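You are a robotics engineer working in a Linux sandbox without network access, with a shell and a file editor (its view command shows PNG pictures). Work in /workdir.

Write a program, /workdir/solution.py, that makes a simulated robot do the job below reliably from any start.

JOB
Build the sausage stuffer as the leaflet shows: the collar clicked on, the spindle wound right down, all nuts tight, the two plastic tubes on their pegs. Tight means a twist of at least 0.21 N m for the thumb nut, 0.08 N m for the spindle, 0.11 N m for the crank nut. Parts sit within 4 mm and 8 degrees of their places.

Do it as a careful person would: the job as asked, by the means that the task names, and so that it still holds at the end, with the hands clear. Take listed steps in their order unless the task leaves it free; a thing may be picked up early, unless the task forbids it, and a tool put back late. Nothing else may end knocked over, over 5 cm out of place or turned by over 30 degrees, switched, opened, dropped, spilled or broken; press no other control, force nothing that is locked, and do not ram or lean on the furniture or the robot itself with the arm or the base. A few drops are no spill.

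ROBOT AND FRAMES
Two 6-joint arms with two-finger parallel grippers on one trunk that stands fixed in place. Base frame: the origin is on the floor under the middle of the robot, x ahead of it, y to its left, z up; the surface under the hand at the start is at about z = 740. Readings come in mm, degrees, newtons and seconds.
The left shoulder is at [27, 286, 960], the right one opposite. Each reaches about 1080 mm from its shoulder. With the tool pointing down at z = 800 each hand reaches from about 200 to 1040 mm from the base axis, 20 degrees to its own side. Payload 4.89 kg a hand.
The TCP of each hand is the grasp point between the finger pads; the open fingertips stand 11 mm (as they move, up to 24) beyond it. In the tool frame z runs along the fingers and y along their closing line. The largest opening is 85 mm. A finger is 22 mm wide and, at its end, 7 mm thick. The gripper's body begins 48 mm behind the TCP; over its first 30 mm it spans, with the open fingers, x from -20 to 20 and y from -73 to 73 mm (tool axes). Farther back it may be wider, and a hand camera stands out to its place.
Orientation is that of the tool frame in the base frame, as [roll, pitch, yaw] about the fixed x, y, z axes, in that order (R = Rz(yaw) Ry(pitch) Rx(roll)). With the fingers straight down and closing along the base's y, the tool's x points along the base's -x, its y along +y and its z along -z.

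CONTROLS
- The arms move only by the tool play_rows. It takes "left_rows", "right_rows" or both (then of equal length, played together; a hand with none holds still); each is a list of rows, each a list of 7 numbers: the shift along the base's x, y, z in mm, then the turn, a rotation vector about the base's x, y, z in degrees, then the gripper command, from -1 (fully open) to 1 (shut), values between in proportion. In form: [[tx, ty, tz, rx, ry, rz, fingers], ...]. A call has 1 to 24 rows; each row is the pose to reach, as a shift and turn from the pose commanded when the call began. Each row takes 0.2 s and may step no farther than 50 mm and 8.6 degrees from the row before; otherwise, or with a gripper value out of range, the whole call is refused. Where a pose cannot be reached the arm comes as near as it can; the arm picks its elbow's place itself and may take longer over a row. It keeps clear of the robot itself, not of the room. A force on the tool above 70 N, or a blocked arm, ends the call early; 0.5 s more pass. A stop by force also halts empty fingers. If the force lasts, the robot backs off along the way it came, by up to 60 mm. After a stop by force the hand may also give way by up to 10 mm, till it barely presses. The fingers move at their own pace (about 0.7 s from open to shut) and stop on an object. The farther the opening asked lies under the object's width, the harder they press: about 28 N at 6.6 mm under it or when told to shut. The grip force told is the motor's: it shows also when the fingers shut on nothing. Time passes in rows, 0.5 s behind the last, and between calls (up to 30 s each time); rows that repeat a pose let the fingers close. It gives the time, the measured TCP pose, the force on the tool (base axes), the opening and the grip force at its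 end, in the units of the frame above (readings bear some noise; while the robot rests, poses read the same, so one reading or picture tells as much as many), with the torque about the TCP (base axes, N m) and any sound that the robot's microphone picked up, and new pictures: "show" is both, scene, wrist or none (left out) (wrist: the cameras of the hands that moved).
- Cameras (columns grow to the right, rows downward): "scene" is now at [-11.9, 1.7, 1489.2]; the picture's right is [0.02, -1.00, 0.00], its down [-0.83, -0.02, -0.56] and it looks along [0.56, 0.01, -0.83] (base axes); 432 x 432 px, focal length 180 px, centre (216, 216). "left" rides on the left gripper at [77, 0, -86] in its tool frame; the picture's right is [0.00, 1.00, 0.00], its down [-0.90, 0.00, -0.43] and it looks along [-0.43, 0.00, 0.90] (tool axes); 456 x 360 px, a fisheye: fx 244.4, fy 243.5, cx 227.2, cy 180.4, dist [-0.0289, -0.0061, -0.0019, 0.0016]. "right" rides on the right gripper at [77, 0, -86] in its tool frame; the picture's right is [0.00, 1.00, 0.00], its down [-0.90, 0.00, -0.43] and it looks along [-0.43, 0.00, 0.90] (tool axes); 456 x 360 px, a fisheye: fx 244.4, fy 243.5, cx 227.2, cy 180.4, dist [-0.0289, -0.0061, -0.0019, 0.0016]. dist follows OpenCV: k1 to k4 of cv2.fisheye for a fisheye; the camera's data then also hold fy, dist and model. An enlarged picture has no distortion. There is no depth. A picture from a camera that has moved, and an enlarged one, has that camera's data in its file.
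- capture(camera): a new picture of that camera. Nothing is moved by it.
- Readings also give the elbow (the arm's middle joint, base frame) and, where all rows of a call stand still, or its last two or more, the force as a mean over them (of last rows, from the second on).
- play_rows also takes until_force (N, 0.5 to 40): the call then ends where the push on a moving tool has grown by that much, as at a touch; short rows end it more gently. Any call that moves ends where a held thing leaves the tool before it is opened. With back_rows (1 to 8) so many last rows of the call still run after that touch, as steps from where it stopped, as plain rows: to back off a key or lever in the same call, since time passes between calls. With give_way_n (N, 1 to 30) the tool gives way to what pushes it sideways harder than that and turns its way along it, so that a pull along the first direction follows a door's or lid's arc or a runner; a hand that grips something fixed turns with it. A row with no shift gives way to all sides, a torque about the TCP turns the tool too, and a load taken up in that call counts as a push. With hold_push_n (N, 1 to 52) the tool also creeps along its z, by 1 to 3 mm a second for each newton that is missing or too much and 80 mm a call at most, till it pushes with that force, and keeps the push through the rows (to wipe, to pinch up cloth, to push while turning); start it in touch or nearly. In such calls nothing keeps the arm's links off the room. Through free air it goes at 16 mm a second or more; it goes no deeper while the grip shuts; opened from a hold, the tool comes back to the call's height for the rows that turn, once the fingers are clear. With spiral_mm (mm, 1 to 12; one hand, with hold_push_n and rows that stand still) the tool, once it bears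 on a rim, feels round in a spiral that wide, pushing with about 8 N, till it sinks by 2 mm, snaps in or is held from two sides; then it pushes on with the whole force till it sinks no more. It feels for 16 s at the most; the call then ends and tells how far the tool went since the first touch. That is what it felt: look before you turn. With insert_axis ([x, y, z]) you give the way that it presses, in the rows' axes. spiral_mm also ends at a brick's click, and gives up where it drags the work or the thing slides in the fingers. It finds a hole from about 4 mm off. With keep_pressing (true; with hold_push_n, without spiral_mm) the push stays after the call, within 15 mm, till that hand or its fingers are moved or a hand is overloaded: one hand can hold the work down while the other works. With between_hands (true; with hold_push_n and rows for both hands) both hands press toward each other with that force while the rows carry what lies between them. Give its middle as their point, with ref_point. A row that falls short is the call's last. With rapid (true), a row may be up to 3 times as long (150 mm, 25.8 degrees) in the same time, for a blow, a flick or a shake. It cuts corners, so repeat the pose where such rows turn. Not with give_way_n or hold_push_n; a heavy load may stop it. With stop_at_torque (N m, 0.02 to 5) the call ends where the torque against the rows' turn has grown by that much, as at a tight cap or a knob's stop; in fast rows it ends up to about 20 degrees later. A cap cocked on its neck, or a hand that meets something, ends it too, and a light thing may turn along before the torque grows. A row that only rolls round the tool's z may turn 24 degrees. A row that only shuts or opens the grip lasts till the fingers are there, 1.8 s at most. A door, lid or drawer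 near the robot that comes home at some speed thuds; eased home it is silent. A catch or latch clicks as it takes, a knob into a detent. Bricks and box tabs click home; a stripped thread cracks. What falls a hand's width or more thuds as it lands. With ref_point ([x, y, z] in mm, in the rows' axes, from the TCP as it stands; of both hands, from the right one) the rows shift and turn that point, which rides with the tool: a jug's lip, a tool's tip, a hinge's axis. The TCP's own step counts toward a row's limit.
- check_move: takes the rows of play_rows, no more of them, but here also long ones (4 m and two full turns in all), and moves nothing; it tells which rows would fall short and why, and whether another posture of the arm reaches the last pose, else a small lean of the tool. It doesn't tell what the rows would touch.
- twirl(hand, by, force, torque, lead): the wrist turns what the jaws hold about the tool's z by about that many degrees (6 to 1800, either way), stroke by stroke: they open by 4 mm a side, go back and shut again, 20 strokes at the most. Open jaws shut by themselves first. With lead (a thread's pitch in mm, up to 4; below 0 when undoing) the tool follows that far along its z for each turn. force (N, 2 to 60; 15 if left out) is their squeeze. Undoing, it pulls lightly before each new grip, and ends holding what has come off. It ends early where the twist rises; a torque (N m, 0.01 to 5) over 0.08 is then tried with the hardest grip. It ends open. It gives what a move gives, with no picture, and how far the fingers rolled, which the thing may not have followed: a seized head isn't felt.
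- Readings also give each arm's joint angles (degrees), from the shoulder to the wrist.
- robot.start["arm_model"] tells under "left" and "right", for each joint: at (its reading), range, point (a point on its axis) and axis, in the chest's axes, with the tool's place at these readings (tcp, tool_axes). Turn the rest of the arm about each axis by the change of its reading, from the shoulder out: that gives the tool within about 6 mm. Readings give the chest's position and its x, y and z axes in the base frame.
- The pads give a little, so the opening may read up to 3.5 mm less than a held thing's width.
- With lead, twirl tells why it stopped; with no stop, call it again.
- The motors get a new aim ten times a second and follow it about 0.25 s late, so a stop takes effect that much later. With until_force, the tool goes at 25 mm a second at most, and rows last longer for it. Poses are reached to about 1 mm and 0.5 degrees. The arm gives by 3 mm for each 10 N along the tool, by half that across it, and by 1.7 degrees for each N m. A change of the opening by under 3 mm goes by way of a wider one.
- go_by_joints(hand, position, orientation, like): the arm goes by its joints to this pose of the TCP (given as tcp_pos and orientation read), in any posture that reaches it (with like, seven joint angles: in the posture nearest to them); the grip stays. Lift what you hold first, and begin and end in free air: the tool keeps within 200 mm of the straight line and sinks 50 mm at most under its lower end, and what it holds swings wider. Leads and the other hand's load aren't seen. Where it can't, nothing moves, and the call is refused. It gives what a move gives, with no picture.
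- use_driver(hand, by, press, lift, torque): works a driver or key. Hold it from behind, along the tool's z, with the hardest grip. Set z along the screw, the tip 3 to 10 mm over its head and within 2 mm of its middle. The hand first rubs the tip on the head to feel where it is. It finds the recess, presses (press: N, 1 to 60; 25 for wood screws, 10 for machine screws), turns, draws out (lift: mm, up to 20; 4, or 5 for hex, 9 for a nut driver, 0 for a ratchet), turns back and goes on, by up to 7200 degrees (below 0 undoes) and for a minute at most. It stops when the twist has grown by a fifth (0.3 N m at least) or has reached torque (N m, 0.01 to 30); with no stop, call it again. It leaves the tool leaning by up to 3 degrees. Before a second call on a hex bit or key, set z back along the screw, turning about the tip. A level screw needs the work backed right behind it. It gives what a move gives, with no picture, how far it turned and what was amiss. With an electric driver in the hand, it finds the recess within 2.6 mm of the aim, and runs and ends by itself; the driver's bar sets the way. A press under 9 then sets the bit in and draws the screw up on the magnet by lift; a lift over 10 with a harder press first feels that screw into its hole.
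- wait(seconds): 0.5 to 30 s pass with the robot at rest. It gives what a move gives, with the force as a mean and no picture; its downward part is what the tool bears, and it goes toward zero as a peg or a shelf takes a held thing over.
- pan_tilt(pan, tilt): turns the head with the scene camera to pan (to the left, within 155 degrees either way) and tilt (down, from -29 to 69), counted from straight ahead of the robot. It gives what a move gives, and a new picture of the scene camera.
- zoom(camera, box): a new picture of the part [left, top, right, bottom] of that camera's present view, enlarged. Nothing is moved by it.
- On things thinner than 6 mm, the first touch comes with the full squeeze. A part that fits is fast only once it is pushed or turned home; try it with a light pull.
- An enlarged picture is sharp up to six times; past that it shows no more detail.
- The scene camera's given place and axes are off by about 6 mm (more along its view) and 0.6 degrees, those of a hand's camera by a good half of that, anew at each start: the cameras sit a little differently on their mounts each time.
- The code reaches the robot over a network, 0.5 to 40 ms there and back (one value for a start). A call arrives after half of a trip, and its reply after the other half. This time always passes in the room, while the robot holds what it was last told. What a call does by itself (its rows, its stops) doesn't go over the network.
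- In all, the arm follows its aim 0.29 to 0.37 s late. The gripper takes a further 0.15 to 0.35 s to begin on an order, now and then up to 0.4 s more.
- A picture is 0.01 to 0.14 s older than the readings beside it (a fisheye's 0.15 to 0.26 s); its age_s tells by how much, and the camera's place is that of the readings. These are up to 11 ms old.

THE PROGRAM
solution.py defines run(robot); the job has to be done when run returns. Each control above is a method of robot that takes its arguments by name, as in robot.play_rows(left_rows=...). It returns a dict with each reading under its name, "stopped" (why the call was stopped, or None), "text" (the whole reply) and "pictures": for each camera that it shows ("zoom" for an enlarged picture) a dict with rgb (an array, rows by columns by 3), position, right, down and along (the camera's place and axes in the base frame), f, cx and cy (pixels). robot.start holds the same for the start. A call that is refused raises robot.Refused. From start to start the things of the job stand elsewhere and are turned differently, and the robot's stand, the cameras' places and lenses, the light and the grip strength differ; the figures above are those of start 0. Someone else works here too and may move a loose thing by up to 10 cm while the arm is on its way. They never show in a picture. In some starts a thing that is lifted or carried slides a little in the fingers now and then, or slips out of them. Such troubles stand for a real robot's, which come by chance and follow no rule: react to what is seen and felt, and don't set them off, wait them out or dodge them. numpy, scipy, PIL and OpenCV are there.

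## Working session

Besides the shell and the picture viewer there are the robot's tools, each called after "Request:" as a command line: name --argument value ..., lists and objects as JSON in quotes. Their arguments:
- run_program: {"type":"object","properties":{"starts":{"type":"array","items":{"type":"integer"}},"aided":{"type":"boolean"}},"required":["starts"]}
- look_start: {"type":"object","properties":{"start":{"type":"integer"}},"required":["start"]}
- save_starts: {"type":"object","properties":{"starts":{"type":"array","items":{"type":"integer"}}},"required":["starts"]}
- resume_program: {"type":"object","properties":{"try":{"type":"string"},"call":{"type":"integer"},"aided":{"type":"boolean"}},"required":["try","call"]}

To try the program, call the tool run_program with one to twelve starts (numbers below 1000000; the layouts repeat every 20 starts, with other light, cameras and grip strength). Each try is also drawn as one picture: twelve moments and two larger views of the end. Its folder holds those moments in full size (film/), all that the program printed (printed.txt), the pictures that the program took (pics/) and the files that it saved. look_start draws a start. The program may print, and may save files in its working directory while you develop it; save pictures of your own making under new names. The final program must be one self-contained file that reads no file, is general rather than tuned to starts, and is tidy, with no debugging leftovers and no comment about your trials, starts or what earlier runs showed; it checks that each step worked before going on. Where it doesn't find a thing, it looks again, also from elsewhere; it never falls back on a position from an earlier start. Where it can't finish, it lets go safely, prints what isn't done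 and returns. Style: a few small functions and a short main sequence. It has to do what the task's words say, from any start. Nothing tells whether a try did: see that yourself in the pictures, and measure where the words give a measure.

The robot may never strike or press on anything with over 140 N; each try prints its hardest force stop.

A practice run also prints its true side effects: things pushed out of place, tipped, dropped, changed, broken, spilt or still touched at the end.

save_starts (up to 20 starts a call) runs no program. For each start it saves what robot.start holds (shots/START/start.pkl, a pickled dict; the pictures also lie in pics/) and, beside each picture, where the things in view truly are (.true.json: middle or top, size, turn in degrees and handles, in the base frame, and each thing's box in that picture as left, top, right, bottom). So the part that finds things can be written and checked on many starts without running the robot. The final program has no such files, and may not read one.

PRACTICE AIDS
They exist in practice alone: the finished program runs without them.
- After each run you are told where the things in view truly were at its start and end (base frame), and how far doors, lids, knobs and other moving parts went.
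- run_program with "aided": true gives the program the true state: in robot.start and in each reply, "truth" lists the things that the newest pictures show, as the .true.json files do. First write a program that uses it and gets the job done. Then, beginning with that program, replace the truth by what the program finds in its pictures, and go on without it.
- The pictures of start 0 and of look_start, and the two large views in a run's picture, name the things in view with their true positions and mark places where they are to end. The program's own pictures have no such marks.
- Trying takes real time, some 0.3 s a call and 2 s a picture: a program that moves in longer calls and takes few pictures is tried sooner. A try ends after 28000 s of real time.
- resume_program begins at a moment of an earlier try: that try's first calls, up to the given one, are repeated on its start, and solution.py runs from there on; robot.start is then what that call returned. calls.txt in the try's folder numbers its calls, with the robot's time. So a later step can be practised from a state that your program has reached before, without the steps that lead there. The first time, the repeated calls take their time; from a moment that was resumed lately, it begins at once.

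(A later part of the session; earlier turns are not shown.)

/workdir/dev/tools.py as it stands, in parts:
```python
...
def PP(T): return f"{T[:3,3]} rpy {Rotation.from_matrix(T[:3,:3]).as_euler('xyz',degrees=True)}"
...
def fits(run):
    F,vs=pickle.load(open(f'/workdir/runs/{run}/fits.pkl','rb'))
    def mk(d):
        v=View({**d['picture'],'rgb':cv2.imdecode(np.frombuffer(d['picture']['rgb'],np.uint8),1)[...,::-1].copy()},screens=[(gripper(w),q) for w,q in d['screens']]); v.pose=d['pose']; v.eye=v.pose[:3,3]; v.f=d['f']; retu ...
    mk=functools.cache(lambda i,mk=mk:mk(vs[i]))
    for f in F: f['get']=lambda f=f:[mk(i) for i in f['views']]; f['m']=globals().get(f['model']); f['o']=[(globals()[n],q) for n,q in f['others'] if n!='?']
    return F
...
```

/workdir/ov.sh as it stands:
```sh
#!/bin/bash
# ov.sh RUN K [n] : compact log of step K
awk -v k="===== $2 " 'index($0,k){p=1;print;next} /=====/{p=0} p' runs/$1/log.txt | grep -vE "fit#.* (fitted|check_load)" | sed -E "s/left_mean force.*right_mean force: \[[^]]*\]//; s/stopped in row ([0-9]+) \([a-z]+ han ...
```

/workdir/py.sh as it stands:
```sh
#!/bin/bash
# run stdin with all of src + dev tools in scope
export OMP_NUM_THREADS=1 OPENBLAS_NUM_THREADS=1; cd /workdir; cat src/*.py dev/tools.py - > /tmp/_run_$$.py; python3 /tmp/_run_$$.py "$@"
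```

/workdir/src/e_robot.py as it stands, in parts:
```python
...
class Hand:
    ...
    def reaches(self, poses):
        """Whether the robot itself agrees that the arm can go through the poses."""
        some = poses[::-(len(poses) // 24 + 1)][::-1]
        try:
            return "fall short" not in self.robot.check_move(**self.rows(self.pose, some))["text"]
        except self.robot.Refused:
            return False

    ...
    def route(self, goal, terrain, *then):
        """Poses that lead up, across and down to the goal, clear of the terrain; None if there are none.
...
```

Request:
run_program --starts '[501,502,504,505,506,507,511,515,516,517]'

```text
start 501: the program ran to its end; ended at 1759 s after 708 calls; force stops 0; side effects: none; picture: runs/032_start501/film.png
truly, at the start (base frame, mm): stuffer base middle [664.0, -137.0, 825.0], turned -87.0 degrees; stuffer barrel middle [722.0, 66.0, 790.0], turned -87.0 degrees; steel tube middle [535.0, 26.0, 766.0], turned -87.0 degrees; locking fork middle [644.0, 52.0, 777.0], turned -87.0 degrees; piston middle [728.0, 216.0, 794.0], turned -87.0 degrees; piston seal middle [512.0, 227.0, 760.0], turned 85.0 degrees; seal plate middle [624.0, 211.0, 765.0], turned -87.0 degrees; stuffer bridge middle [685.0, -370.0, 765.0], turned -90.0 degrees; spacer middle [760.0, -300.0, 810.0], turned -90.0 degrees; washer middle [615.0, -300.0, 757.0], turned -90.0 degrees; white tube middle [761.0, -410.0, 790.0], turned 40.0 degrees; spacer middle [760.0, -355.0, 810.0], turned -90.0 degrees; washer middle [615.0, -355.0, 757.0], turned -90.0 degrees; black tube middle [729.0, -495.0, 790.0], turned -13.0 degrees; crank middle [837.0, -529.0, 763.0], turned 100.0 degrees; stem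 collar middle [476.0, 86.0, 755.0], turned -15.0 degrees
truly, at the end (base frame, mm): stuffer base middle [664.0, -137.0, 825.0], turned -87.0 degrees; stuffer barrel middle [651.0, -138.0, 798.0], turned -87.0 degrees; steel tube middle [571.0, -141.0, 773.0], turned -87.0 degrees; locking fork middle [607.0, -139.0, 785.0], turned -87.0 degrees; piston middle [663.0, -137.0, 806.0], turned -7.0 degrees; piston seal middle [663.0, -137.0, 772.0], turned 111.0 degrees; seal plate middle [664.0, -136.0, 786.0], turned -36.0 degrees; stuffer bridge middle [664.0, -137.0, 890.0], turned 93.0 degrees; spacer middle [661.0, -62.0, 818.0], turned -66.0 degrees; washer middle [660.0, -63.0, 894.0], turned -83.0 degrees; white tube middle [593.0, -67.0, 798.0], turned 121.0 degrees; spacer middle [667.0, -211.0, 818.0], turned -20.0 degrees; washer middle [667.0, -211.0, 894.0], turned -81.0 degrees; black tube middle [600.0, -213.0, 798.0], turned 69.0 degrees; crank middle [673.0, -163.0, 951.0], turned -72.0 degrees; stem collar middle [663.0, -137.0, 802.0], turned -36.0 degrees
t 1759 cpu 148 rss 263

start 502: the program ran to its end; ended at 1913 s after 910 calls; force stops 0; side effects: none; picture: runs/032_start502/film.png
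truly, at the start (base frame, mm): stuffer base middle [501.0, -27.0, 825.0], turned -89.0 degrees; stuffer barrel middle [584.0, 170.0, 790.0], turned -90.0 degrees; steel tube middle [394.0, 140.0, 766.0], turned -90.0 degrees; locking fork middle [505.0, 160.0, 777.0], turned -90.0 degrees; piston middle [597.0, 320.0, 794.0], turned -90.0 degrees; piston seal middle [323.0, 316.0, 755.0], turned 103.0 degrees; seal plate middle [493.0, 320.0, 765.0], turned -90.0 degrees; stuffer bridge middle [535.0, -270.0, 765.0], turned -90.0 degrees; spacer middle [610.0, -200.0, 810.0], turned -90.0 degrees; washer middle [465.0, -200.0, 757.0], turned -90.0 degrees; white tube middle [582.0, -392.0, 790.0], turned 9.0 degrees; spacer middle [610.0, -255.0, 810.0], turned -90.0 degrees; washer middle [465.0, -255.0, 757.0], turned -90.0 degrees; black tube middle [644.0, -420.0, 790.0], turned -46.0 degrees; crank middle [547.0, -468.0, 765.0], turned -9.0 degrees; stem collar middle [483.0, 247.0, 755.0], turned -49.0 degrees
truly, at the end (base frame, mm): stuffer base middle [501.0, -27.0, 825.0], turned -89.0 degrees; stuffer barrel middle [487.0, -28.0, 798.0], turned -88.0 degrees; steel tube middle [407.0, -30.0, 773.0], turned -88.0 degrees; locking fork middle [443.0, -28.0, 785.0], turned 91.0 degrees; piston middle [500.0, -27.0, 806.0], turned 4.0 degrees; piston seal middle [500.0, -27.0, 772.0], turned 49.0 degrees; seal plate middle [500.0, -27.0, 786.0], turned -160.0 degrees; stuffer bridge middle [501.0, -26.0, 890.0], turned -89.0 degrees; spacer middle [500.0, 47.0, 818.0], turned -158.0 degrees; washer middle [499.0, 47.0, 894.0], turned -105.0 degrees; white tube middle [431.0, 44.0, 798.0], turned -45.0 degrees; spacer middle [502.0, -101.0, 818.0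], turned -156.0 degrees; washer middle [502.0, -100.0, 894.0], turned -96.0 degrees; black tube middle [435.0, -102.0, 798.0], turned -58.0 degrees; crank middle [518.0, -48.0, 951.0], turned -53.0 degrees; stem collar middle [500.0, -27.0, 802.0], turned -110.0 degrees
Trouble with the seal plate: it has slipped out of the fingers.
Trouble with the thumb nut: it has slipped out of the fingers.
Trouble with the crank nut: the right hand fell short of its aim.
Trouble with the crank nut: the right hand fell short of its aim.
Trouble with the crank nut: the right hand fell short of its aim.
t 1913 cpu 188 rss 313

start 504: the program ran to its end; ended at 1885 s after 796 calls; force stops 0; side effects: none; picture: runs/032_start504/film.png
truly, at the start (base frame, mm): stuffer base middle [530.0, -130.0, 825.0], turned -90.0 degrees; stuffer barrel middle [584.0, 67.0, 790.0], turned -90.0 degrees; steel tube middle [395.0, 37.0, 766.0], turned -90.0 degrees; locking fork middle [505.0, 57.0, 777.0], turned -90.0 degrees; piston middle [598.0, 217.0, 794.0], turned -90.0 degrees; piston seal middle [358.0, 146.0, 757.0], turned -171.0 degrees; seal plate middle [494.0, 217.0, 765.0], turned -90.0 degrees; stuffer bridge middle [431.0, -351.0, 757.0], turned -91.0 degrees; spacer middle [610.0, -300.0, 810.0], turned -90.0 degrees; washer middle [465.0, -300.0, 757.0], turned -90.0 degrees; white tube middle [610.0, -440.0, 790.0], turned -90.0 degrees; spacer middle [610.0, -355.0, 810.0], turned -90.0 degrees; washer middle [465.0, -355.0, 757.0], turned -90.0 degrees; black tube middle [643.0, -498.0, 790.0], turned 39.0 degrees; crank middle [381.0, -117.0, 763.0], turned 15.0 degrees; stem collar middle [296.0, 34.0, 747.0], turned 83.0 degrees
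truly, at the end (base frame, mm): stuffer base middle [530.0, -130.0, 825.0], turned -90.0 degrees; stuffer barrel middle [517.0, -130.0, 798.0], turned -90.0 degrees; steel tube middle [436.0, -130.0, 773.0], turned -91.0 degrees; locking fork middle [472.0, -131.0, 785.0], turned -90.0 degrees; piston middle [530.0, -130.0, 806.0], turned -145.0 degrees; piston seal middle [530.0, -130.0, 772.0], turned -161.0 degrees; seal plate middle [530.0, -130.0, 786.0], turned -152.0 degrees; stuffer bridge middle [530.0, -130.0, 890.0], turned 90.0 degrees; spacer middle [530.0, -56.0, 818.0], turned -24.0 degrees; washer middle [530.0, -57.0, 894.0], turned -81.0 degrees; white tube middle [462.0, -58.0, 798.0], turned -61.0 degrees; spacer middle [530.0, -204.0, 818.0], turned -149.0 degrees; washer middle [530.0, -204.0, 894.0], turned -94.0 degrees; black tube middle [462.0, -203.0, 798.0], turned 39.0 degrees; crank middle [543.0, -154.0, 951.0], turned -63.0 degrees; stem collar middle [530.0, -130.0, 802.0], turned 32.0 degrees
t 1885 cpu 195 rss 263

start 505: the program ran to its end; ended at 1903 s after 776 calls; force stops 0; side effects: none; picture: runs/032_start505/film.png
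truly, at the start (base frame, mm): stuffer base middle [592.0, -26.0, 825.0], turned -90.0 degrees; stuffer barrel middle [686.0, 171.0, 790.0], turned -89.0 degrees; steel tube middle [497.0, 139.0, 766.0], turned -89.0 degrees; locking fork middle [608.0, 160.0, 777.0], turned -89.0 degrees; piston middle [698.0, 321.0, 794.0], turned -89.0 degrees; piston seal middle [441.0, 308.0, 758.0], turned 60.0 degrees; seal plate middle [566.0, 357.0, 764.0], turned -169.0 degrees; stuffer bridge middle [591.0, -298.0, 765.0], turned 45.0 degrees; spacer middle [710.0, -200.0, 810.0], turned -90.0 degrees; washer middle [565.0, -200.0, 757.0], turned -90.0 degrees; white tube middle [710.0, -340.0, 790.0], turned -90.0 degrees; spacer middle [710.0, -255.0, 810.0], turned -90.0 degrees; washer middle [565.0, -255.0, 757.0], turned -90.0 degrees; black tube middle [602.0, -507.0, 782.0], turned -1.0 degrees; crank middle [763.0, -435.0, 763.0], turned 88.0 degrees; stem collar middle [401.0, 209.0, 747.0], turned -162.0 degrees
truly, at the end (base frame, mm): stuffer base middle [592.0, -26.0, 825.0], turned -90.0 degrees; stuffer barrel middle [580.0, -25.0, 798.0], turned -92.0 degrees; steel tube middle [498.0, -22.0, 773.0], turned -90.0 degrees; locking fork middle [535.0, -25.0, 785.0], turned -91.0 degrees; piston middle [593.0, -25.0, 806.0], turned -45.0 degrees; piston seal middle [593.0, -25.0, 772.0], turned -28.0 degrees; seal plate middle [593.0, -24.0, 786.0], turned 112.0 degrees; stuffer bridge middle [592.0, -26.0, 890.0], turned 90.0 degrees; spacer middle [593.0, 48.0, 818.0], turned -160.0 degrees; washer middle [592.0, 49.0, 894.0], turned -87.0 degrees; white tube middle [525.0, 48.0, 798.0], turned -171.0 degrees; spacer middle [592.0, -99.0, 818.0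], turned -93.0 degrees; washer middle [592.0, -99.0, 894.0], turned -95.0 degrees; black tube middle [524.0, -98.0, 798.0], turned -1.0 degrees; crank middle [607.0, -49.0, 951.0], turned -59.0 degrees; stem collar middle [593.0, -25.0, 802.0], turned 132.0 degrees
Trouble with the steel tube: it has been moved.
Trouble with the seal plate: it has slipped out of the fingers.
Trouble with the crank nut: it has slipped out of the fingers.
t 1903 cpu 181 rss 319

start 506: the program ran to its end; ended at 2058 s after 839 calls; force stops 0; side effects: none; picture: runs/032_start506/film.png
truly, at the start (base frame, mm): stuffer base middle [506.0, -63.0, 825.0], turned -89.0 degrees; stuffer barrel middle [580.0, 121.0, 790.0], turned -89.0 degrees; steel tube middle [391.0, 89.0, 766.0], turned -89.0 degrees; locking fork middle [501.0, 110.0, 777.0], turned -89.0 degrees; piston middle [592.0, 271.0, 794.0], turned -89.0 degrees; piston seal middle [329.0, 324.0, 753.0], turned 90.0 degrees; seal plate middle [474.0, 364.0, 754.0], turned 102.0 degrees; stuffer bridge middle [535.0, -320.0, 765.0], turned -90.0 degrees; spacer middle [610.0, -250.0, 810.0], turned -90.0 degrees; washer middle [465.0, -250.0, 757.0], turned -90.0 degrees; white tube middle [564.0, -459.0, 790.0], turned 128.0 degrees; spacer middle [610.0, -305.0, 810.0], turned -90.0 degrees; washer middle [465.0, -305.0, 757.0], turned -90.0 degrees; black tube middle [633.0, -475.0, 790.0], turned -10.0 degrees; crank middle [445.0, -431.0, 779.0], turned 69.0 degrees; stem collar middle [323.0, 219.0, 755.0], turned -97.0 degrees
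truly, at the end (base frame, mm): stuffer base middle [506.0, -63.0, 825.0], turned -89.0 degrees; stuffer barrel middle [494.0, -63.0, 798.0], turned -89.0 degrees; steel tube middle [413.0, -65.0, 773.0], turned -89.0 degrees; locking fork middle [448.0, -63.0, 785.0], turned -89.0 degrees; piston middle [508.0, -64.0, 806.0], turned 134.0 degrees; piston seal middle [507.0, -64.0, 772.0], turned 114.0 degrees; seal plate middle [508.0, -64.0, 786.0], turned -98.0 degrees; stuffer bridge middle [506.0, -63.0, 890.0], turned 91.0 degrees; spacer middle [505.0, 11.0, 818.0], turned -157.0 degrees; washer middle [505.0, 12.0, 894.0], turned -106.0 degrees; white tube middle [438.0, 10.0, 798.0], turned 68.0 degrees; spacer middle [507.0, -137.0, 818.0], turned -175.0 degrees; washer middle [507.0, -136.0, 894.0], turned -94.0 degrees; black tube middle [438.0, -137.0, 798.0], turned -13.0 degrees; crank middle [486.0, -82.0, 951.0], turned -138.0 degrees; stem collar middle [508.0, -64.0, 802.0], turned 176.0 degrees
Trouble with the barrel: it has slipped out of the fingers.
Trouble with the spacer: it has slipped out of the fingers.
t 2058 cpu 230 rss 333

start 507: the program ran to its end; ended at 1964 s after 784 calls; force stops 0; side effects: none; picture: runs/032_start507/film.png
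truly, at the start (base frame, mm): stuffer base middle [580.0, 20.0, 825.0], turned -90.0 degrees; stuffer barrel middle [634.0, 220.0, 790.0], turned -90.0 degrees; steel tube middle [444.0, 190.0, 766.0], turned -90.0 degrees; locking fork middle [555.0, 210.0, 777.0], turned -90.0 degrees; piston middle [647.0, 370.0, 794.0], turned -90.0 degrees; piston seal middle [397.0, 429.0, 753.0], turned -137.0 degrees; seal plate middle [543.0, 370.0, 765.0], turned -90.0 degrees; stuffer bridge middle [655.0, -416.0, 749.0], turned -179.0 degrees; spacer middle [660.0, -150.0, 810.0], turned -90.0 degrees; washer middle [515.0, -150.0, 757.0], turned -90.0 degrees; white tube middle [602.0, -288.0, 790.0], turned 139.0 degrees; spacer middle [660.0, -205.0, 810.0], turned -90.0 degrees; washer middle [515.0, -205.0, 757.0], turned -90.0 degrees; black tube middle [690.0, -350.0, 790.0], turned 73.0 degrees; crank middle [754.0, -305.0, 763.0], turned 83.0 degrees; stem collar middle [364.0, 291.0, 751.0], turned -129.0 degrees
truly, at the end (base frame, mm): stuffer base middle [580.0, 20.0, 825.0], turned -90.0 degrees; stuffer barrel middle [567.0, 19.0, 798.0], turned -88.0 degrees; steel tube middle [486.0, 17.0, 773.0], turned -88.0 degrees; locking fork middle [522.0, 19.0, 785.0], turned -90.0 degrees; piston middle [580.0, 19.0, 806.0], turned -148.0 degrees; piston seal middle [580.0, 19.0, 772.0], turned 122.0 degrees; seal plate middle [580.0, 19.0, 786.0], turned -177.0 degrees; stuffer bridge middle [580.0, 20.0, 890.0], turned -90.0 degrees; spacer middle [580.0, 94.0, 818.0], turned -6.0 degrees; washer middle [581.0, 94.0, 894.0], turned -95.0 degrees; white tube middle [513.0, 93.0, 798.0], turned 76.0 degrees; spacer middle [580.0, -54.0, 818.0], turned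 -21.0 degrees; washer middle [580.0, -54.0, 894.0], turned -103.0 degrees; black tube middle [511.0, -54.0, 798.0], turned 110.0 degrees; crank middle [569.0, -6.0, 951.0], turned -113.0 degrees; stem collar middle [580.0, 19.0, 802.0], turned -76.0 degrees
Trouble with the seal: it has slipped out of the fingers.
t 1964 cpu 174 rss 287

start 511: the program ran to its end; ended at 1858 s after 741 calls; force stops 0; side effects: none; picture: runs/032_start511/film.png
truly, at the start (base frame, mm): stuffer base middle [640.0, -184.0, 825.0], turned -83.0 degrees; stuffer barrel middle [724.0, 18.0, 790.0], turned -93.0 degrees; steel tube middle [533.0, -3.0, 766.0], turned -93.0 degrees; locking fork middle [645.0, 12.0, 777.0], turned -93.0 degrees; piston middle [745.0, 167.0, 794.0], turned -93.0 degrees; piston seal middle [477.0, 166.0, 754.0], turned 103.0 degrees; seal plate middle [615.0, 268.0, 754.0], turned -96.0 degrees; stuffer bridge middle [711.0, -442.0, 764.0], turned -89.0 degrees; spacer middle [760.0, -350.0, 810.0], turned -90.0 degrees; washer middle [615.0, -350.0, 757.0], turned -90.0 degrees; white tube middle [760.0, -490.0, 790.0], turned -90.0 degrees; spacer middle [760.0, -405.0, 810.0], turned -90.0 degrees; washer middle [615.0, -405.0, 757.0], turned -90.0 degrees; black tube middle [861.0, -599.0, 751.0], turned 104.0 degrees; crank middle [524.0, -488.0, 771.0], turned 97.0 degrees; stem collar middle [576.0, 69.0, 755.0], turned 141.0 degrees
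truly, at the end (base frame, mm): stuffer base middle [640.0, -184.0, 825.0], turned -83.0 degrees; stuffer barrel middle [627.0, -187.0, 798.0], turned -82.0 degrees; steel tube middle [547.0, -197.0, 773.0], turned -82.0 degrees; locking fork middle [582.0, -191.0, 785.0], turned -83.0 degrees; piston middle [640.0, -186.0, 806.0], turned 126.0 degrees; piston seal middle [640.0, -186.0, 772.0], turned 55.0 degrees; seal plate middle [640.0, -187.0, 786.0], turned 148.0 degrees; stuffer bridge middle [640.0, -184.0, 890.0], turned 98.0 degrees; spacer middle [630.0, -111.0, 818.0], turned -61.0 degrees; washer middle [630.0, -111.0, 894.0], turned -79.0 degrees; white tube middle [563.0, -120.0, 798.0], turned -39.0 degrees; spacer middle [650.0, -257.0, 818.0], turned -61.0 degrees; washer middle [650.0, -257.0, 894.0], turned -66.0 degrees; black tube middle [581.0, -266.0, 798.0], turned -121.0 degrees; crank middle [637.0, -211.0, 951.0], turned -97.0 degrees; stem collar middle [640.0, -186.0, 802.0], turned 136.0 degrees
t 1858 cpu 189 rss 323

start 515: the program ran to its end; ended at 1855 s after 746 calls; force stops 0; side effects: none; picture: runs/032_start515/film.png
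truly, at the start (base frame, mm): stuffer base middle [568.0, -139.0, 825.0], turned -91.0 degrees; stuffer barrel middle [634.0, 70.0, 790.0], turned -90.0 degrees; steel tube middle [444.0, 40.0, 766.0], turned -90.0 degrees; locking fork middle [555.0, 60.0, 777.0], turned -90.0 degrees; piston middle [647.0, 220.0, 794.0], turned -90.0 degrees; piston seal middle [379.0, 203.0, 754.0], turned -120.0 degrees; seal plate middle [463.0, 317.0, 753.0], turned 96.0 degrees; stuffer bridge middle [516.0, -584.0, 749.0], turned 7.0 degrees; spacer middle [660.0, -300.0, 810.0], turned -90.0 degrees; washer middle [515.0, -300.0, 757.0], turned -90.0 degrees; white tube middle [668.0, -413.0, 790.0], turned -155.0 degrees; spacer middle [660.0, -355.0, 810.0], turned -90.0 degrees; washer middle [515.0, -355.0, 757.0], turned -90.0 degrees; black tube middle [660.0, -510.0, 790.0], turned -90.0 degrees; crank middle [392.0, -309.0, 771.0], turned 179.0 degrees; stem collar middle [426.0, 91.0, 755.0], turned 116.0 degrees
truly, at the end (base frame, mm): stuffer base middle [568.0, -139.0, 825.0], turned -91.0 degrees; stuffer barrel middle [554.0, -139.0, 798.0], turned -90.0 degrees; steel tube middle [474.0, -139.0, 773.0], turned -90.0 degrees; locking fork middle [511.0, -139.0, 785.0], turned -91.0 degrees; piston middle [566.0, -138.0, 806.0], turned 14.0 degrees; piston seal middle [567.0, -138.0, 772.0], turned -166.0 degrees; seal plate middle [566.0, -138.0, 786.0], turned -37.0 degrees; stuffer bridge middle [568.0, -139.0, 890.0], turned 89.0 degrees; spacer middle [570.0, -65.0, 818.0], turned -84.0 degrees; washer middle [570.0, -65.0, 894.0], turned -82.0 degrees; white tube middle [502.0, -64.0, 798.0], turned -128.0 degrees; spacer middle [566.0, -213.0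, 818.0], turned -158.0 degrees; washer middle [567.0, -214.0, 894.0], turned -93.0 degrees; black tube middle [499.0, -211.0, 798.0], turned 14.0 degrees; crank middle [570.0, -166.0, 951.0], turned -87.0 degrees; stem collar middle [566.0, -138.0, 802.0], turned 142.0 degrees
Trouble with the crank nut: it has been moved.
t 1856 cpu 192 rss 324

start 516: the program ran to its end; ended at 1833 s after 708 calls; force stops 0; side effects: none; picture: runs/032_start516/film.png
truly, at the start (base frame, mm): stuffer base middle [515.0, -66.0, 825.0], turned -85.0 degrees; stuffer barrel middle [582.0, 129.0, 790.0], turned -90.0 degrees; steel tube middle [393.0, 99.0, 766.0], turned -90.0 degrees; locking fork middle [504.0, 119.0, 777.0], turned -90.0 degrees; piston middle [595.0, 279.0, 794.0], turned -90.0 degrees; piston seal middle [346.0, 363.0, 750.0], turned -84.0 degrees; seal plate middle [491.0, 279.0, 765.0], turned -90.0 degrees; stuffer bridge middle [696.0, -452.0, 749.0], turned -111.0 degrees; spacer middle [610.0, -250.0, 810.0], turned -90.0 degrees; washer middle [465.0, -250.0, 757.0], turned -90.0 degrees; white tube middle [593.0, -368.0, 790.0], turned 21.0 degrees; spacer middle [610.0, -305.0, 810.0], turned -90.0 degrees; washer middle [465.0, -305.0, 757.0], turned -90.0 degrees; black tube middle [554.0, -562.0, 782.0], turned -40.0 degrees; crank middle [422.0, -522.0, 763.0], turned 158.0 degrees; stem collar middle [376.0, 269.0, 755.0], turned -98.0 degrees
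truly, at the end (base frame, mm): stuffer base middle [515.0, -66.0, 825.0], turned -85.0 degrees; stuffer barrel middle [502.0, -67.0, 798.0], turned -83.0 degrees; steel tube middle [422.0, -77.0, 773.0], turned -84.0 degrees; locking fork middle [457.0, -71.0, 785.0], turned -85.0 degrees; piston middle [517.0, -66.0, 806.0], turned -80.0 degrees; piston seal middle [517.0, -66.0, 772.0], turned -11.0 degrees; seal plate middle [517.0, -66.0, 786.0], turned -87.0 degrees; stuffer bridge middle [515.0, -66.0, 890.0], turned -85.0 degrees; spacer middle [509.0, 7.0, 818.0], turned -64.0 degrees; washer middle [510.0, 8.0, 894.0], turned -77.0 degrees; white tube middle [441.0, 1.0, 798.0], turned -8.0 degrees; spacer middle [520.0, -140.0, 818.0], turned -152.0 degrees; washer middle [520.0, -140.0, 894.0], turned -65.0 degrees; black tube middle [452.0, -144.0, 798.0], turned 53.0 degrees; crank middle [507.0, -93.0, 951.0], turned -108.0 degrees; stem collar middle [517.0, -66.0, 802.0], turned -71.0 degrees
t 1833 cpu 179 rss 261

start 517: the program ran to its end; ended at 2204 s after 973 calls; force stops 0; side effects: none; picture: runs/032_start517/film.png
truly, at the start (base frame, mm): stuffer base middle [522.0, 31.0, 825.0], turned -88.0 degrees; stuffer barrel middle [584.0, 220.0, 790.0], turned -90.0 degrees; steel tube middle [394.0, 190.0, 766.0], turned -90.0 degrees; locking fork middle [505.0, 210.0, 777.0], turned -90.0 degrees; piston middle [597.0, 370.0, 794.0], turned -90.0 degrees; piston seal middle [323.0, 382.0, 754.0], turned 31.0 degrees; seal plate middle [493.0, 370.0, 765.0], turned -90.0 degrees; stuffer bridge middle [535.0, -196.0, 765.0], turned 97.0 degrees; spacer middle [610.0, -150.0, 810.0], turned -90.0 degrees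; washer middle [465.0, -150.0, 757.0], turned -90.0 degrees; white tube middle [635.0, -327.0, 790.0], turned -46.0 degrees; spacer middle [610.0, -205.0, 810.0], turned -90.0 degrees; washer middle [465.0, -205.0, 757.0], turned -90.0 degrees; black tube middle [489.0, -478.0, 782.0], turned -36.0 degrees; crank middle [344.0, -341.0, 771.0], turned -86.0 degrees; stem collar middle [364.0, 287.0, 755.0], turned 63.0 degrees
truly, at the end (base frame, mm): stuffer base middle [522.0, 31.0, 825.0], turned -88.0 degrees; stuffer barrel middle [509.0, 30.0, 798.0], turned -87.0 degrees; steel tube middle [428.0, 26.0, 773.0], turned -87.0 degrees; locking fork middle [464.0, 28.0, 785.0], turned 92.0 degrees; piston middle [523.0, 30.0, 806.0], turned -44.0 degrees; piston seal middle [523.0, 30.0, 772.0], turned -53.0 degrees; seal plate middle [524.0, 30.0, 786.0], turned -110.0 degrees; stuffer bridge middle [522.0, 31.0, 890.0], turned 92.0 degrees; spacer middle [519.0, 105.0, 818.0], turned -156.0 degrees; washer middle [520.0, 105.0, 894.0], turned -100.0 degrees; white tube middle [452.0, 102.0, 798.0], turned -73.0 degrees; spacer middle [524.0, -42.0, 818.0], turned -68.0 degrees; washer middle [523.0, -43.0, 894.0], turned -91.0 degrees; black tube middle [456.0, -44.0, 798.0], turned -20.0 degrees; crank middle [538.0, 9.0, 951.0], turned -56.0 degrees; stem collar middle [523.0, 30.0, 802.0], turned 86.0 degrees
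Trouble with the fork: it has slipped out of the fingers.
Trouble with the fork: there is no room to grip it.
Trouble with the fork: it has been moved.
Trouble with the bridge: it has slipped out of the fingers.
t 2204 cpu 263 rss 304
```

```bash
cd /workdir; G="^ *[0-9]+ [0-9.]+ (> (loc|take|set|hov|feed|screw)|grip|place|fed|TROUBLE|SEARCH|done|NOT|check)|reach" W=230 ./ov.sh 032_start502 16 1,60; for r in runs/032_*; do echo $r $(grep -c "snap" $r/log.txt) $(grep -c "rose to the torque" $r/log.txt) $(grep -E "done (thumb nut|spindle|crank nut|collar)" $r/log.txt | sed -E 's/.*done ([a-z ]+) \[ *(\S+) +(\S+) +(\S+) *\] tilt (\S+).*/z\4,t\5/'); done
```

```text
 698 1509.2 > locate crank nut
 700 1514.3 17r [-186.3 -331.5 -221.5 0.1 0.1 -34.2] r -> [326.8 -402.1 894.4] F [-0.9 0.1 -0.5] w 39.9 0.0 right hand out of reach, approached as far as the arm can: row 14 (row 14: the arm would meet the robot's body; short by 4
 704 1518.7 > take crank nut
 705 1518.7 check right hand would fall short: row 9 (row 9: the arm would meet the robot's body; short by 18.0 mm and 0.0 degre
 706 1518.7 check right hand would fall short: row 11 (row 11: the arm would meet the robot's body; short by 16.0 mm and 0.0 deg
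 707 1518.7 check right hand would fall short: row 8 (row 8: the arm would meet the robot's body; short by 16.0 mm and 0.0 degre
 708 1518.7 check right hand would fall short: row 12 (row 12: the arm would meet the robot's body; short by 16.0 mm and 0.0 deg
 709 1518.7 check right hand would fall short: row 7 (row 7: the arm would meet the robot's body; short by 19.0 mm and 0.0 degre
 710 1518.7 check right hand would fall short: row 14 (row 14: the arm would meet the robot's body; short by 14.0 mm and 0.0 deg
 711 1518.7 check right hand would fall short: row 8 (row 8: the arm would meet the robot's body; short by 16.0 mm and 0.0 degre
 712 1518.7 check right hand would fall short: row 16 (row 16: the arm would meet the robot's body; short by 16.0 mm and 0.0 deg
 713 1518.7 check right hand would fall short: row 11 (row 11: the arm would meet the robot's body; short by 16.0 mm and 0.0 deg
 714 1518.7 check right hand would fall short: row 18 (row 18: the arm would meet the robot's body; short by 17.0 mm and 0.0 deg
 717 1526.9 grip cost 2.0 lean 2 open 40 back 35 room 12 right
 719 1528.7 9r [-0.4 -0.1 -35. -1. -0.2 -0.2] r uf -> [330.8 -395.5 795.6] F [0.8 0.4 -0.5] w 39.9 0.1 right hand out of reach, approached as far as the arm can: row 5 (row 5: the arm would meet the robot's body; short by 7.0 mm a
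 719 1528.7 TROUBLE take the right hand fell short of its aim
 722 1532.7 > locate crank nut
 726 1535.2 check right hand would fall short: row 10, 11, 12, 13, 14, 15, 16 (row 10: the arm would meet the robot's body; shor
 729 1539.7 > take crank nut
 730 1539.7 check right hand would fall short: row 10 (row 10: the arm would meet the robot's body; short by 7.0 mm and 0.0 degr
 731 1539.7 check right hand would fall short: row 10 (row 10: the arm would meet the robot's body; short by 4.0 mm and 0.0 degr
 732 1539.7 check right hand would fall short: row 8 (row 8: the arm would meet the robot's body; short by 6.0 mm and 0.0 degree
 733 1539.7 check right hand would fall short: row 8 (row 8: the arm would meet the robot's body; short by 3.0 mm and 0.0 degree
 734 1539.7 check right hand would fall short: row 12 (row 12: the arm would meet the robot's body; short by 7.0 mm and 0.0 degr
 735 1539.7 check right hand would fall short: row 12 (row 12: the arm would meet the robot's body; short by 6.0 mm and 0.0 degr
 736 1539.7 check right hand would fall short: row 6 (row 6: the arm would meet the robot's body; short by 7.0 mm and 0.0 degree
 737 1539.7 check right hand would fall short: row 6 (row 6: the arm would meet the robot's body; short by 4.0 mm and 0.0 degree
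 738 1539.7 check right hand would fall short: row 14 (row 14: the arm would meet the robot's body; short by 4.0 mm and 0.0 degr
 740 1545.3 grip cost 3.5 lean 1 open 40 back 35 room 12 right
 742 1547.5 10r [0.4 -0.9 -34.9 -0.2 -0.5 0.7] r uf -> [333. -396.8 790.6] F [-0.2 0.2 -0.7] w 40.2 0.0 right hand out of reach, approached as far as the arm can: row 7 (row 7: the arm would meet the robot's body; short by 5.0 mm 
 742 1547.5 TROUBLE take the right hand fell short of its aim
 744 1550.3 > locate crank nut
 750 1557.8 > take crank nut
 751 1557.8 check right hand would fall short: row 10 (row 10: the arm would meet the robot's body; short by 12.0 mm and 0.0 deg
 752 1557.8 check right hand would fall short: row 8 (row 8: the arm would meet the robot's body; short by 12.0 mm and 0.0 degre
 753 1557.8 check right hand would fall short: row 12 (row 12: the arm would meet the robot's body; short by 13.0 mm and 0.0 deg
 754 1557.8 check right hand would fall short: row 7 (row 7: the arm would meet the robot's body; short by 16.0 mm and 0.0 degre
 755 1557.8 check right hand would fall short: row 14 (row 14: the arm would meet the robot's body; short by 9.0 mm and 0.0 degr
 756 1557.8 check right hand would fall short: row 6 (row 6: the arm would meet the robot's body; short by 13.0 mm and 0.0 degre
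 757 1557.8 check right hand would fall short: row 16 (row 16: the arm would meet the robot's body; short by 11.0 mm and 0.0 deg
 758 1557.8 check right hand would fall short: row 17 (row 17: the arm would meet the robot's body; short by 10.0 mm and 0.0 deg
 759 1557.8 check right hand would fall short: row 7 (row 7: the arm would meet the robot's body; short by 15.0 mm and 0.0 degre
 760 1557.8 check right hand would fall short: row 15 (row 15: the arm would meet the robot's body; short by 10.0 mm and 0.0 deg
 761 1557.8 check right hand would fall short: row 9 (row 9: the arm would meet the robot's body; short by 13.0 mm and 0.0 degre
 762 1557.8 check right hand would fall short: row 13 (row 13: the arm would meet the robot's body; short by 9.0 mm and 0.0 degr
 763 1557.8 check right hand would fall short: row 11 (row 11: the arm would meet the robot's body; short by 10.0 mm and 0.0 deg
 764 1557.8 check right hand would fall short: row 19 (row 19: the arm would meet the robot's body; short by 9.0 mm and 0.0 degr
 765 1557.8 check right hand would fall short: row 18 (row 18: the arm would meet the robot's body; short by 12.0 mm and 0.0 deg
 766 1557.8 check right hand would fall short: row 21 (row 21: the arm would meet the robot's body; short by 4.0 mm and 0.0 degr
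 767 1557.8 check right hand would fall short: row 10 (row 10: the arm would meet the robot's body; short by 12.0 mm and 0.0 deg
 768 1557.8 check right hand would fall short: row 8 (row 8: the arm would meet the robot's body; short by 12.0 mm and 0.0 degre
 769 1557.8 check right hand would fall short: row 12 (row 12: the arm would meet the robot's body; short by 13.0 mm and 0.0 deg
 770 1557.8 check right hand would fall short: row 7 (row 7: the arm would meet the robot's body; short by 16.0 mm and 0.0 degre
 771 1557.8 check right hand would fall short: row 14 (row 14: the arm would meet the robot's body; short by 9.0 mm and 0.0 degr
 772 1557.8 check right hand would fall short: row 6 (row 6: the arm would meet the robot's body; short by 13.0 mm and 0.0 degre
 773 1557.8 check right hand would fall short: row 16 (row 16: the arm would meet the robot's body; short by 11.0 mm and 0.0 deg
 774 1557.8 check right hand would fall short: row 17 (row 17: the arm would meet the robot's body; short by 10.0 mm and 0.0 deg
 775 1557.8 check right hand would fall short: row 7 (row 7: the arm would meet the robot's body; short by 15.0 mm and 0.0 degre
 776 1557.8 check right hand would fall short: row 15 (row 15: the arm would meet the robot's body; short by 10.0 mm and 0.0 deg
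 777 1557.8 check right hand would fall short: row 9 (row 9: the arm would meet the robot's body; short by 13.0 mm and 0.0 degre
runs/032_start501 1 4 z1.7,t4.4 z0.1,t2.0 z-0.,t1.8 z-0.5,t0.3 z0.5,t1.5
runs/032_start502 1 4 z1.2,t1.8 z0.8,t1.5 z0.6,t2.2 z0.,t0.3 z0.5,t1.4
runs/032_start504 1 4 z0.8,t2.1 z0.,t1.7 z-0.2,t1.7 z0.1,t0.3 z0.5,t2.1
runs/032_start505 1 4 z-0.9,t3.1 z0.3,t1.6 z0.,t2.1 z-0.5,t0.2 z-0.3,t2.8
runs/032_start506 1 4 z-0.7,t1.9 z0.4,t1.8 z0.3,t2.5 z0.1,t0.1 z1.1,t1.2
runs/032_start507 1 4 z0.1,t2.2 z0.8,t2.4 z0.7,t2.3 z0.2,t0.2 z1.1,t0.9
runs/032_start511 1 4 z1.4,t2.4 z0.3,t1.0 z0.7,t2.7 z0.3,t0.4 z0.6,t3.4
runs/032_start515 1 4 z-1.2,t2.2 z0.3,t1.5 z0.5,t1.8 z0.3,t0.2 z-0.2,t2.2
runs/032_start516 1 4 z0.9,t3.2 z-0.2,t1.3 z-0.4,t1.6 z-0.2,t0.4 z-0.2,t2.0
runs/032_start517 1 4 z1.6,t6.7 z0.7,t2.1 z0.4,t1.9 z0.2,t0.3 z1.3,t1.4
```

```bash
cd /workdir && G="^ *[0-9]+ [0-9.]+ (> (loc|take|set|hov|feed|screw)|grip|place|fed|TROUBLE|SEARCH|done|NOT)|reach" W=330 ./ov.sh 032_start502 16 12,60; for r in runs/03[02]_* runs/027_*; do echo $r $(grep -c "check .*fall short" $r/log.txt) $(grep -c "out of reach" $r/log.txt); done | awk '$2+$3>0'
```

```text
 744 1550.3 > locate crank nut
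 750 1557.8 > take crank nut
 784 1567.5 grip cost 3.5 lean 1 open 33 back 35 room 12 right
 786 1569.6 10r [-0.1 0.5 -33.8 -0.4 -0.2 -0.4] r uf -> [330.8 -396.6 788.6] F [-0.1 1.1 0.2] w 33.2 0.0 right hand out of reach, approached as far as the arm can: row 7 (row 7: the arm would meet the robot's body; short by 4.0 mm and 0.0 degrees)
 786 1569.6 TROUBLE take the right hand fell short of its aim
 789 1573.7 > locate crank nut
 797 1582.9 > take crank nut
 801 1587.8 grip cost 4.0 lean 3 open 40 back 35 room 12 right
 804 1592.6 > hover
 811 1602.4 place [500.9 -26. 938.7] final lean 0 misfit 0.5 0.3
 811 1602.4 > feed
 812 1604.6 fed to 7.0
 812 1604.6 > screw
 828 1784.3 > locate crank nut
 834 1791.3 done crank nut [0.2 -0.6 0.5] tilt 1.4 282s cpu 14
runs/030_start420 5 1
runs/030_start428 2 0
runs/030_start429 2 0
runs/030_start433 1 0
runs/030_start439 1 0
runs/032_start502 57 4
runs/032_start504 4 1
runs/032_start506 23 0
runs/032_start516 1 0
runs/032_start517 8 2
runs/027_start306 8 0
runs/027_start312 1 0
runs/027_start319 1 0
```

```bash
cd /workdir && grep -h "out of reach" runs/0{25,26,27,30,32}_*/log.txt | sed -E "s/F \[[^]]*\]//; s/ +/ /g; s/hand out of reach, approached as far as the arm can//" | cut -c1-260 | head -40
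```

```text
 702 1654.8 3r [-26.1 0.1 23.4 0. 0. 0. ] r -> [ 494.1 -342.9 786.8] w 32.8 0.0 right : row 3 (row 3: the arm would meet the robot's body; short by 15.0 mm and 0.0 degrees)
 705 1658.6 3r [-26.1 -0.1 23.4 0. 0. 0. ] r -> [ 494.1 -342.9 786.8] w 40.3 0.0 right : row 1 (row 1: the arm would meet the robot's body; short by 11.0 mm and 0.0 degrees)
 663 1482.6 9r [ -0.4 0.3 -34.6 0.4 -0.2 0.5] r {'until_force': 4.0} -> [ 331.4 -397.3 787.1] w 40.5 0.1 right : row 7 (row 7: the arm would meet the robot's body; short by 6.0 mm and 0.0 degrees)
 199 352.2 9r [ 3.6 -0.3 -34.6 -0.1 0.1 -0. ] l {'until_force': 4.0} -> [351.1 317.1 787.3] w 23.5 0.1 left : row 8 (row 8: the arm would meet the robot's body; short by 4.0 mm and 0.0 degrees)
 263 472.9 22r [-153.7 301. -52.7 -13.2 -11. 118.5] l -> [284.4 244. 890.1] w 39.7 0.1 left : row 19 (row 19: the arm would meet the robot's body; short by 5.0 mm and 2.0 degrees)
 700 1514.3 17r [-186.3 -331.5 -221.5 0.1 0.1 -34.2] r -> [ 326.8 -402.1 894.4] w 39.9 0.0 right : row 14 (row 14: the arm would meet the robot's body; short by 4.0 mm and 0.0 degrees)
 719 1528.7 9r [ -0.4 -0.1 -35. -1. -0.2 -0.2] r {'until_force': 4.0} -> [ 330.8 -395.5 795.6] w 39.9 0.1 right : row 5 (row 5: the arm would meet the robot's body; short by 7.0 mm and 0.0 degrees)
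 742 1547.5 10r [ 0.4 -0.9 -34.9 -0.2 -0.5 0.7] r {'until_force': 4.0} -> [ 333. -396.8 790.6] w 40.2 0.0 right : row 7 (row 7: the arm would meet the robot's body; short by 5.0 mm and 0.0 degrees)
 786 1569.6 10r [ -0.1 0.5 -33.8 -0.4 -0.2 -0.4] r {'until_force': 4.0} -> [ 330.8 -396.6 788.6] w 33.2 0.0 right : row 7 (row 7: the arm would meet the robot's body; short by 4.0 mm and 0.0 degrees)
 683 1534.2 17r [-180.4 -317.2 -222.4 0. -0.1 -39.1] r -> [ 338.6 -461.1 891.9] w 43.7 0.0 right : row 14 (row 14: the arm would meet the robot's body; short by 4.0 mm and 0.0 degrees)
 408 727.1 18r [-19.6 -15.1 -1.3 -1.4 -10.8 89.8] l -> [305.6 366.5 909.2] w 39.9 0.0 left : row 15 (row 15: the arm would meet the robot's body; short by 1.0 mm and 4.0 degrees)
 414 737.0 9r [ -0.6 2.4 -34.3 0.3 -0.7 0.1] l {'until_force': 4.0} -> [323.5 420.4 782.3] w 22.8 0.0 left : row 8 (row 8: the arm would meet the robot's body; short by 7.0 mm and 0.0 degrees)
```

```bash
cd /workdir && python3 - <<'EOF'
import sys; sys.path.insert(0,'dev'); from ed import sub
sub('e','''    def reaches(self, poses):
        """Whether the robot itself agrees that the arm can go through the poses."""
        some = poses[::-(len(poses) // 24 + 1)][::-1]
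''','''    def reaches(self, route, then):
        """Whether the robot itself agrees that the arm can follow the route and then go through some more poses."""
        some = [*route[::-(len(route) // (24 - len(then)) + 1)][::-1], *then]
''')
sub('e','''self.reaches([*route, *then])''','''self.reaches(route, then)''')
EOF
awk 'length>120' src/*.py; python3 -c "
for m in (0,1,2):
    print(max(len(list(range(n))[::-(n//(24-m)+1)])+m for n in range(1,300)))"
G="^ *[0-9]+ [0-9.]+ (> (loc|take|set|hov|feed|screw)|grip|place|fed|TROUBLE|SEARCH|done|NOT)" W=150 ./ov.sh 032_start517 2 1,60;  G="^ *[0-9]+ [0-9.]+ (> (loc|take|set|hov|feed|screw)|grip|place|fed|TROUBLE|SEARCH|done|NOT)" W=150 ./ov.sh 032_start506 0 1,60; for r in runs/032_*; do grep -E " done " $r/log.txt | awk -v r=$r '{t=$(NF-2)+0; n=$4; if ((t>150 && n!~/thumb|spindle|crank/) || t>300) print r,$0}' | cut -c1-120; done
```

```text
24
24
24
 141 256.6 > locate fork
 147 265.9 > take fork
 149 270.1 grip cost 2.0 lean 0 open 73 back 35 room 12 left
 152 274.2 > hover
 155 278.7 TROUBLE hover it has slipped out of the fingers
 157 281.2 > locate fork
 172 302.9 SEARCH fork [465.8 34.7 750.3] 130 -> [472.1 150.1 754.2] tilt 83
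 178 314.4 > take fork
 180 323.8 grip cost 13.5 lean 37 open 73 back 35 room 5 left
 183 328.9 > hover
 190 341.2 place [604.6 190.6 748.8] ASIDE 11 lean 32 misfit 0.2 0.2
 190 341.2 > feed
 191 343.2 fed to 3.2
 193 345.9 > locate fork
 199 355.2 > take fork
 201 361.9 TROUBLE approach there is no room to grip it
 203 367.6 > locate fork
 209 375.9 > take fork
 212 387.4 grip cost 13.5 lean 30 open 73 back 35 room 12 left
 215 392.5 > hover
 222 402.6 place [562.4 208.1 748.8] ASIDE 11 lean 29 misfit 0.4 0.0
 222 402.6 > feed
 224 405.7 fed to 0.6
 226 408.4 > locate fork
 232 417.5 > take fork
 234 429.3 grip cost 13.5 lean 30 open 73 back 35 room 12 left
 237 434.4 > hover
 243 441.2 place [562.4 208.1 748.8] ASIDE 11 lean 29 misfit 0.3 0.2
 243 441.2 > feed
 245 444.5 fed to 1.4
 247 447.2 > locate fork
 253 456.3 > take fork
 255 467.7 grip cost 13.5 lean 30 open 73 back 35 room 12 left
 258 472.6 > hover
 266 480.8 place [562.4 208.1 748.8] ASIDE 11 lean 29 misfit 0.2 0.3
 266 480.8 > feed
 268 484.0 fed to 1.5
 270 486.4 > locate fork
 276 495.6 > take fork
 278 504.6 grip cost 13.5 lean 31 open 73 back 35 room 12 left
 281 510.1 > hover
 288 517.4 place [562.4 208.1 748.8] ASIDE 11 lean 29 misfit 0.4 0.4
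 288 517.4 > feed
 290 520.6 fed to 1.0
 292 523.3 > locate fork
 298 532.4 > take fork
 300 542.0 grip cost 13.5 lean 31 open 73 back 35 room 12 left
 303 547.6 > hover
 310 554.8 place [562.4 208.1 748.8] ASIDE 11 lean 29 misfit 0.3 0.4
 310 554.8 > feed
 312 557.8 fed to 1.1
 314 560.5 > locate fork
 320 569.7 > take fork
 322 577.4 grip cost 13.5 lean 31 open 73 back 35 room 12 left
 323 577.4 TROUBLE take it has been moved
 325 579.9 > locate fork
 340 602.4 SEARCH fork [563.9 208.1 750.3] 130 -> [564.7 262.4 749.2] tilt 91
 346 613.2 > take fork
 348 620.8 grip cost 13.5 lean 45 open 73 back 35 room 12 left
 351 625.9 > hover
 58 96.7 > locate barrel
 66 140.1 > take barrel
 68 147.1 grip cost 2.0 lean 0 open 18 back 35 room 12 left
 71 151.6 > hover
 74 155.5 TROUBLE hover it has slipped out of the fingers
 76 158.1 > locate barrel
 85 170.8 SEARCH barrel [582.4 86.6 748.7] 130 -> [552.9 77.5 789. ] tilt 0
 91 184.6 > take barrel
 93 190.7 grip cost 2.0 lean 0 open 18 back 35 room 12 left
 96 195.0 > hover
 103 204.4 place [505.8 -63.1 754.7] final lean 1 misfit 0.3 0.2
 103 204.4 > feed
 106 214.3 fed to 1.9
 109 219.7 > locate barrel
 115 229.1 done barrel [0.9 -0.3 -0.1] tilt 0.2 132s cpu 15
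runs/032_start506  463  825.0 done spacer [-0.  -0.6  0.1] tilt 0.2 169s cpu 37
runs/032_start517  371  657.2 done fork [ 1.2 -0.5 -2. ] tilt 0.4 401s cpu 74
```

```bash
cd /workdir && G="^ *[0-9]+ [0-9.]+ (> (loc|take|set|hov|feed|screw)|grip|place|fed|TROUBLE|SEARCH|done|NOT|check)|fit#.*take" W=190 ./ov.sh 032_start517 2 20,50; G="^ *[0-9]+ [0-9.]+ (> (loc|take|set|hov|feed|screw)|grip|place|fed|TROUBLE|SEARCH|done|NOT|check)|fit#.*take" W=190 ./ov.sh 032_start517 2 70,100; ./py.sh <<'EOF'
F=fits('032_start517')
for k,f in enumerate(F):
    if f['caller']=='take' and f['model']=='FORK': print(k,PP(f['pose']),f['pose'][:3,2])
EOF
```

```text
 201 361.9 TROUBLE approach there is no room to grip it
 203 367.6 > locate fork
 209 375.9 > take fork
 212 387.4 grip cost 13.5 lean 30 open 73 back 35 room 12 left
 213 387.4 fit#119 take FORK sup 0.73 moved [-0.5 -0.1 -0. -0. 0.1 0.4] at [604. 188.6 748.7] tilt 89.9
 213 387.4 fit#120 take FORK sup 0.49 moved [-0.1 -0.1 0.2 -0. -0. 0. ] at [604.4 188.6 748.9] tilt 90.0
 215 392.5 > hover
 217 394.0 check left hand would fall short: row 17 (row 17: the arm would meet the robot's body; short by 10.0 mm and 0.0 degr
 222 402.6 place [562.4 208.1 748.8] ASIDE 11 lean 29 misfit 0.4 0.0
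 222 402.6 > feed
 224 405.7 fed to 0.6
 226 408.4 > locate fork
 232 417.5 > take fork
 234 429.3 grip cost 13.5 lean 30 open 73 back 35 room 12 left
 235 429.3 fit#134 take FORK sup 0.66 moved [-0.8 -0. -0. -0. 0.1 -0. ] at [562.7 209.1 750.4] tilt 90.3
 235 429.3 fit#135 take FORK sup 0.58 moved [-1.2 -0.5 -0.2 -0.1 0.1 0.2] at [562.2 208.7 750.2] tilt 90.3
 237 434.4 > hover
 239 436.0 check left hand would fall short: row 23 (row 23: the arm would meet the robot's body; short by 8.0 mm and 0.0 degre
 243 441.2 place [562.4 208.1 748.8] ASIDE 11 lean 29 misfit 0.3 0.2
 243 441.2 > feed
 245 444.5 fed to 1.4
 247 447.2 > locate fork
 253 456.3 > take fork
 255 467.7 grip cost 13.5 lean 30 open 73 back 35 room 12 left
 256 467.7 fit#148 take FORK sup 0.58 moved [-0.7 -0. -0. 0. 0.1 0.1] at [563.9 209.3 750.2] tilt 90.5
 256 467.7 fit#149 take FORK sup 0.59 moved [-1.3 -0.4 -0.1 -0.1 -0.2 0.2] at [563.2 208.9 750. ] tilt 90.3
 258 472.6 > hover
 260 474.2 check left hand would fall short: row 12 (row 12: the arm would meet the robot's body; short by 9.0 mm and 0.0 degre
 266 480.8 place [562.4 208.1 748.8] ASIDE 11 lean 29 misfit 0.2 0.3
 266 480.8 > feed
 268 484.0 fed to 1.5
 312 557.8 fed to 1.1
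 314 560.5 > locate fork
 320 569.7 > take fork
 322 577.4 grip cost 13.5 lean 31 open 73 back 35 room 12 left
 323 577.4 fit#190 take FORK sup 0.02 moved [-0. 0. 0. 0. -0. 0.] at [563.9 208.1 750. ] tilt 91.1
 323 577.4 TROUBLE take it has been moved
 325 579.9 > locate fork
 340 602.4 SEARCH fork [563.9 208.1 750.3] 130 -> [564.7 262.4 749.2] tilt 91
 346 613.2 > take fork
 348 620.8 grip cost 13.5 lean 45 open 73 back 35 room 12 left
 349 620.8 fit#201 take FORK sup 0.77 moved [-0.4 0. 0. 0. -0.1 0.2] at [535.8 255.7 748.9] tilt 89.9
 349 620.8 fit#202 take FORK sup 0.59 moved [-0.2 0.1 0.3 -0. 0.1 -0.1] at [535.9 255.7 749.1] tilt 90.2
 351 625.9 > hover
 359 638.1 place [463.8 29.9 756.3] final lean 45 misfit 0.2 0.2
 359 638.1 > feed
 362 642.8 fed to -1.0
 365 647.8 > locate fork
 371 657.2 done fork [1.2 -0.5 -2. ] tilt 0.4 401s cpu 74
 963 2182.7 > locate fork
 971 2198.7 done fork [0.3 -0.4 -1.6] tilt 0.4 16s cpu 2
87 [505.18 211.3  745.61] rpy [ 0.31 -0.19 -0.05] [-0.   -0.01  1.  ]
88 [505.24 211.2  745.46] rpy [ 0.16  0.34 -0.04] [ 0.01 -0.    1.  ]
101 [481.89 176.68 750.48] rpy [-23.71 -82.66  91.75] [-0.37 -0.92  0.12]
102 [481.6  176.31 751.34] rpy [-17.51 -82.24  85.7 ] [-0.37 -0.92  0.13]
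119 [604.04 188.62 748.71] rpy [  76.62   89.71 -163.04] [-0.51  0.86  0.  ]
120 [604.39 188.62 748.92] rpy [  95.04   89.78 -144.97] [-0.5   0.87 -0.  ]
134 [562.67 209.13 750.4 ] rpy [102.17  88.81 116.63] [ 0.97  0.25 -0.  ]
135 [562.2  208.66 750.22] rpy [106.7   88.92 121.41] [ 0.97  0.25 -0.01]
148 [563.87 209.27 750.16] rpy [120.77  88.95 135.59] [ 0.97  0.26 -0.01]
149 [563.21 208.85 750.03] rpy [109.91  89.16 124.86] [ 0.97  0.26 -0.  ]
162 [564.41 209.03 750.35] rpy [121.04  88.64 135.67] [ 0.97  0.25 -0.01]
163 [563.49 208.57 750.22] rpy [106.26  89.02 121.23] [ 0.97  0.26 -0.  ]
176 [563.18 210.24 749.98] rpy [135.74  88.71 150.24] [ 0.97  0.25 -0.02]
177 [563.07 209.82 749.57] rpy [ 99.82  89.31 114.73] [ 0.97  0.26 -0.  ]
190 [563.9  208.11 750.03] rpy [139.67  88.55 153.78] [ 0.97  0.24 -0.02]
201 [535.81 255.67 748.88] rpy [81.71 89.61 95.76] [0.97 0.24 0.  ]
202 [535.91 255.71 749.14] rpy [109.76  89.56 123.61] [ 0.97  0.24 -0.  ]
```

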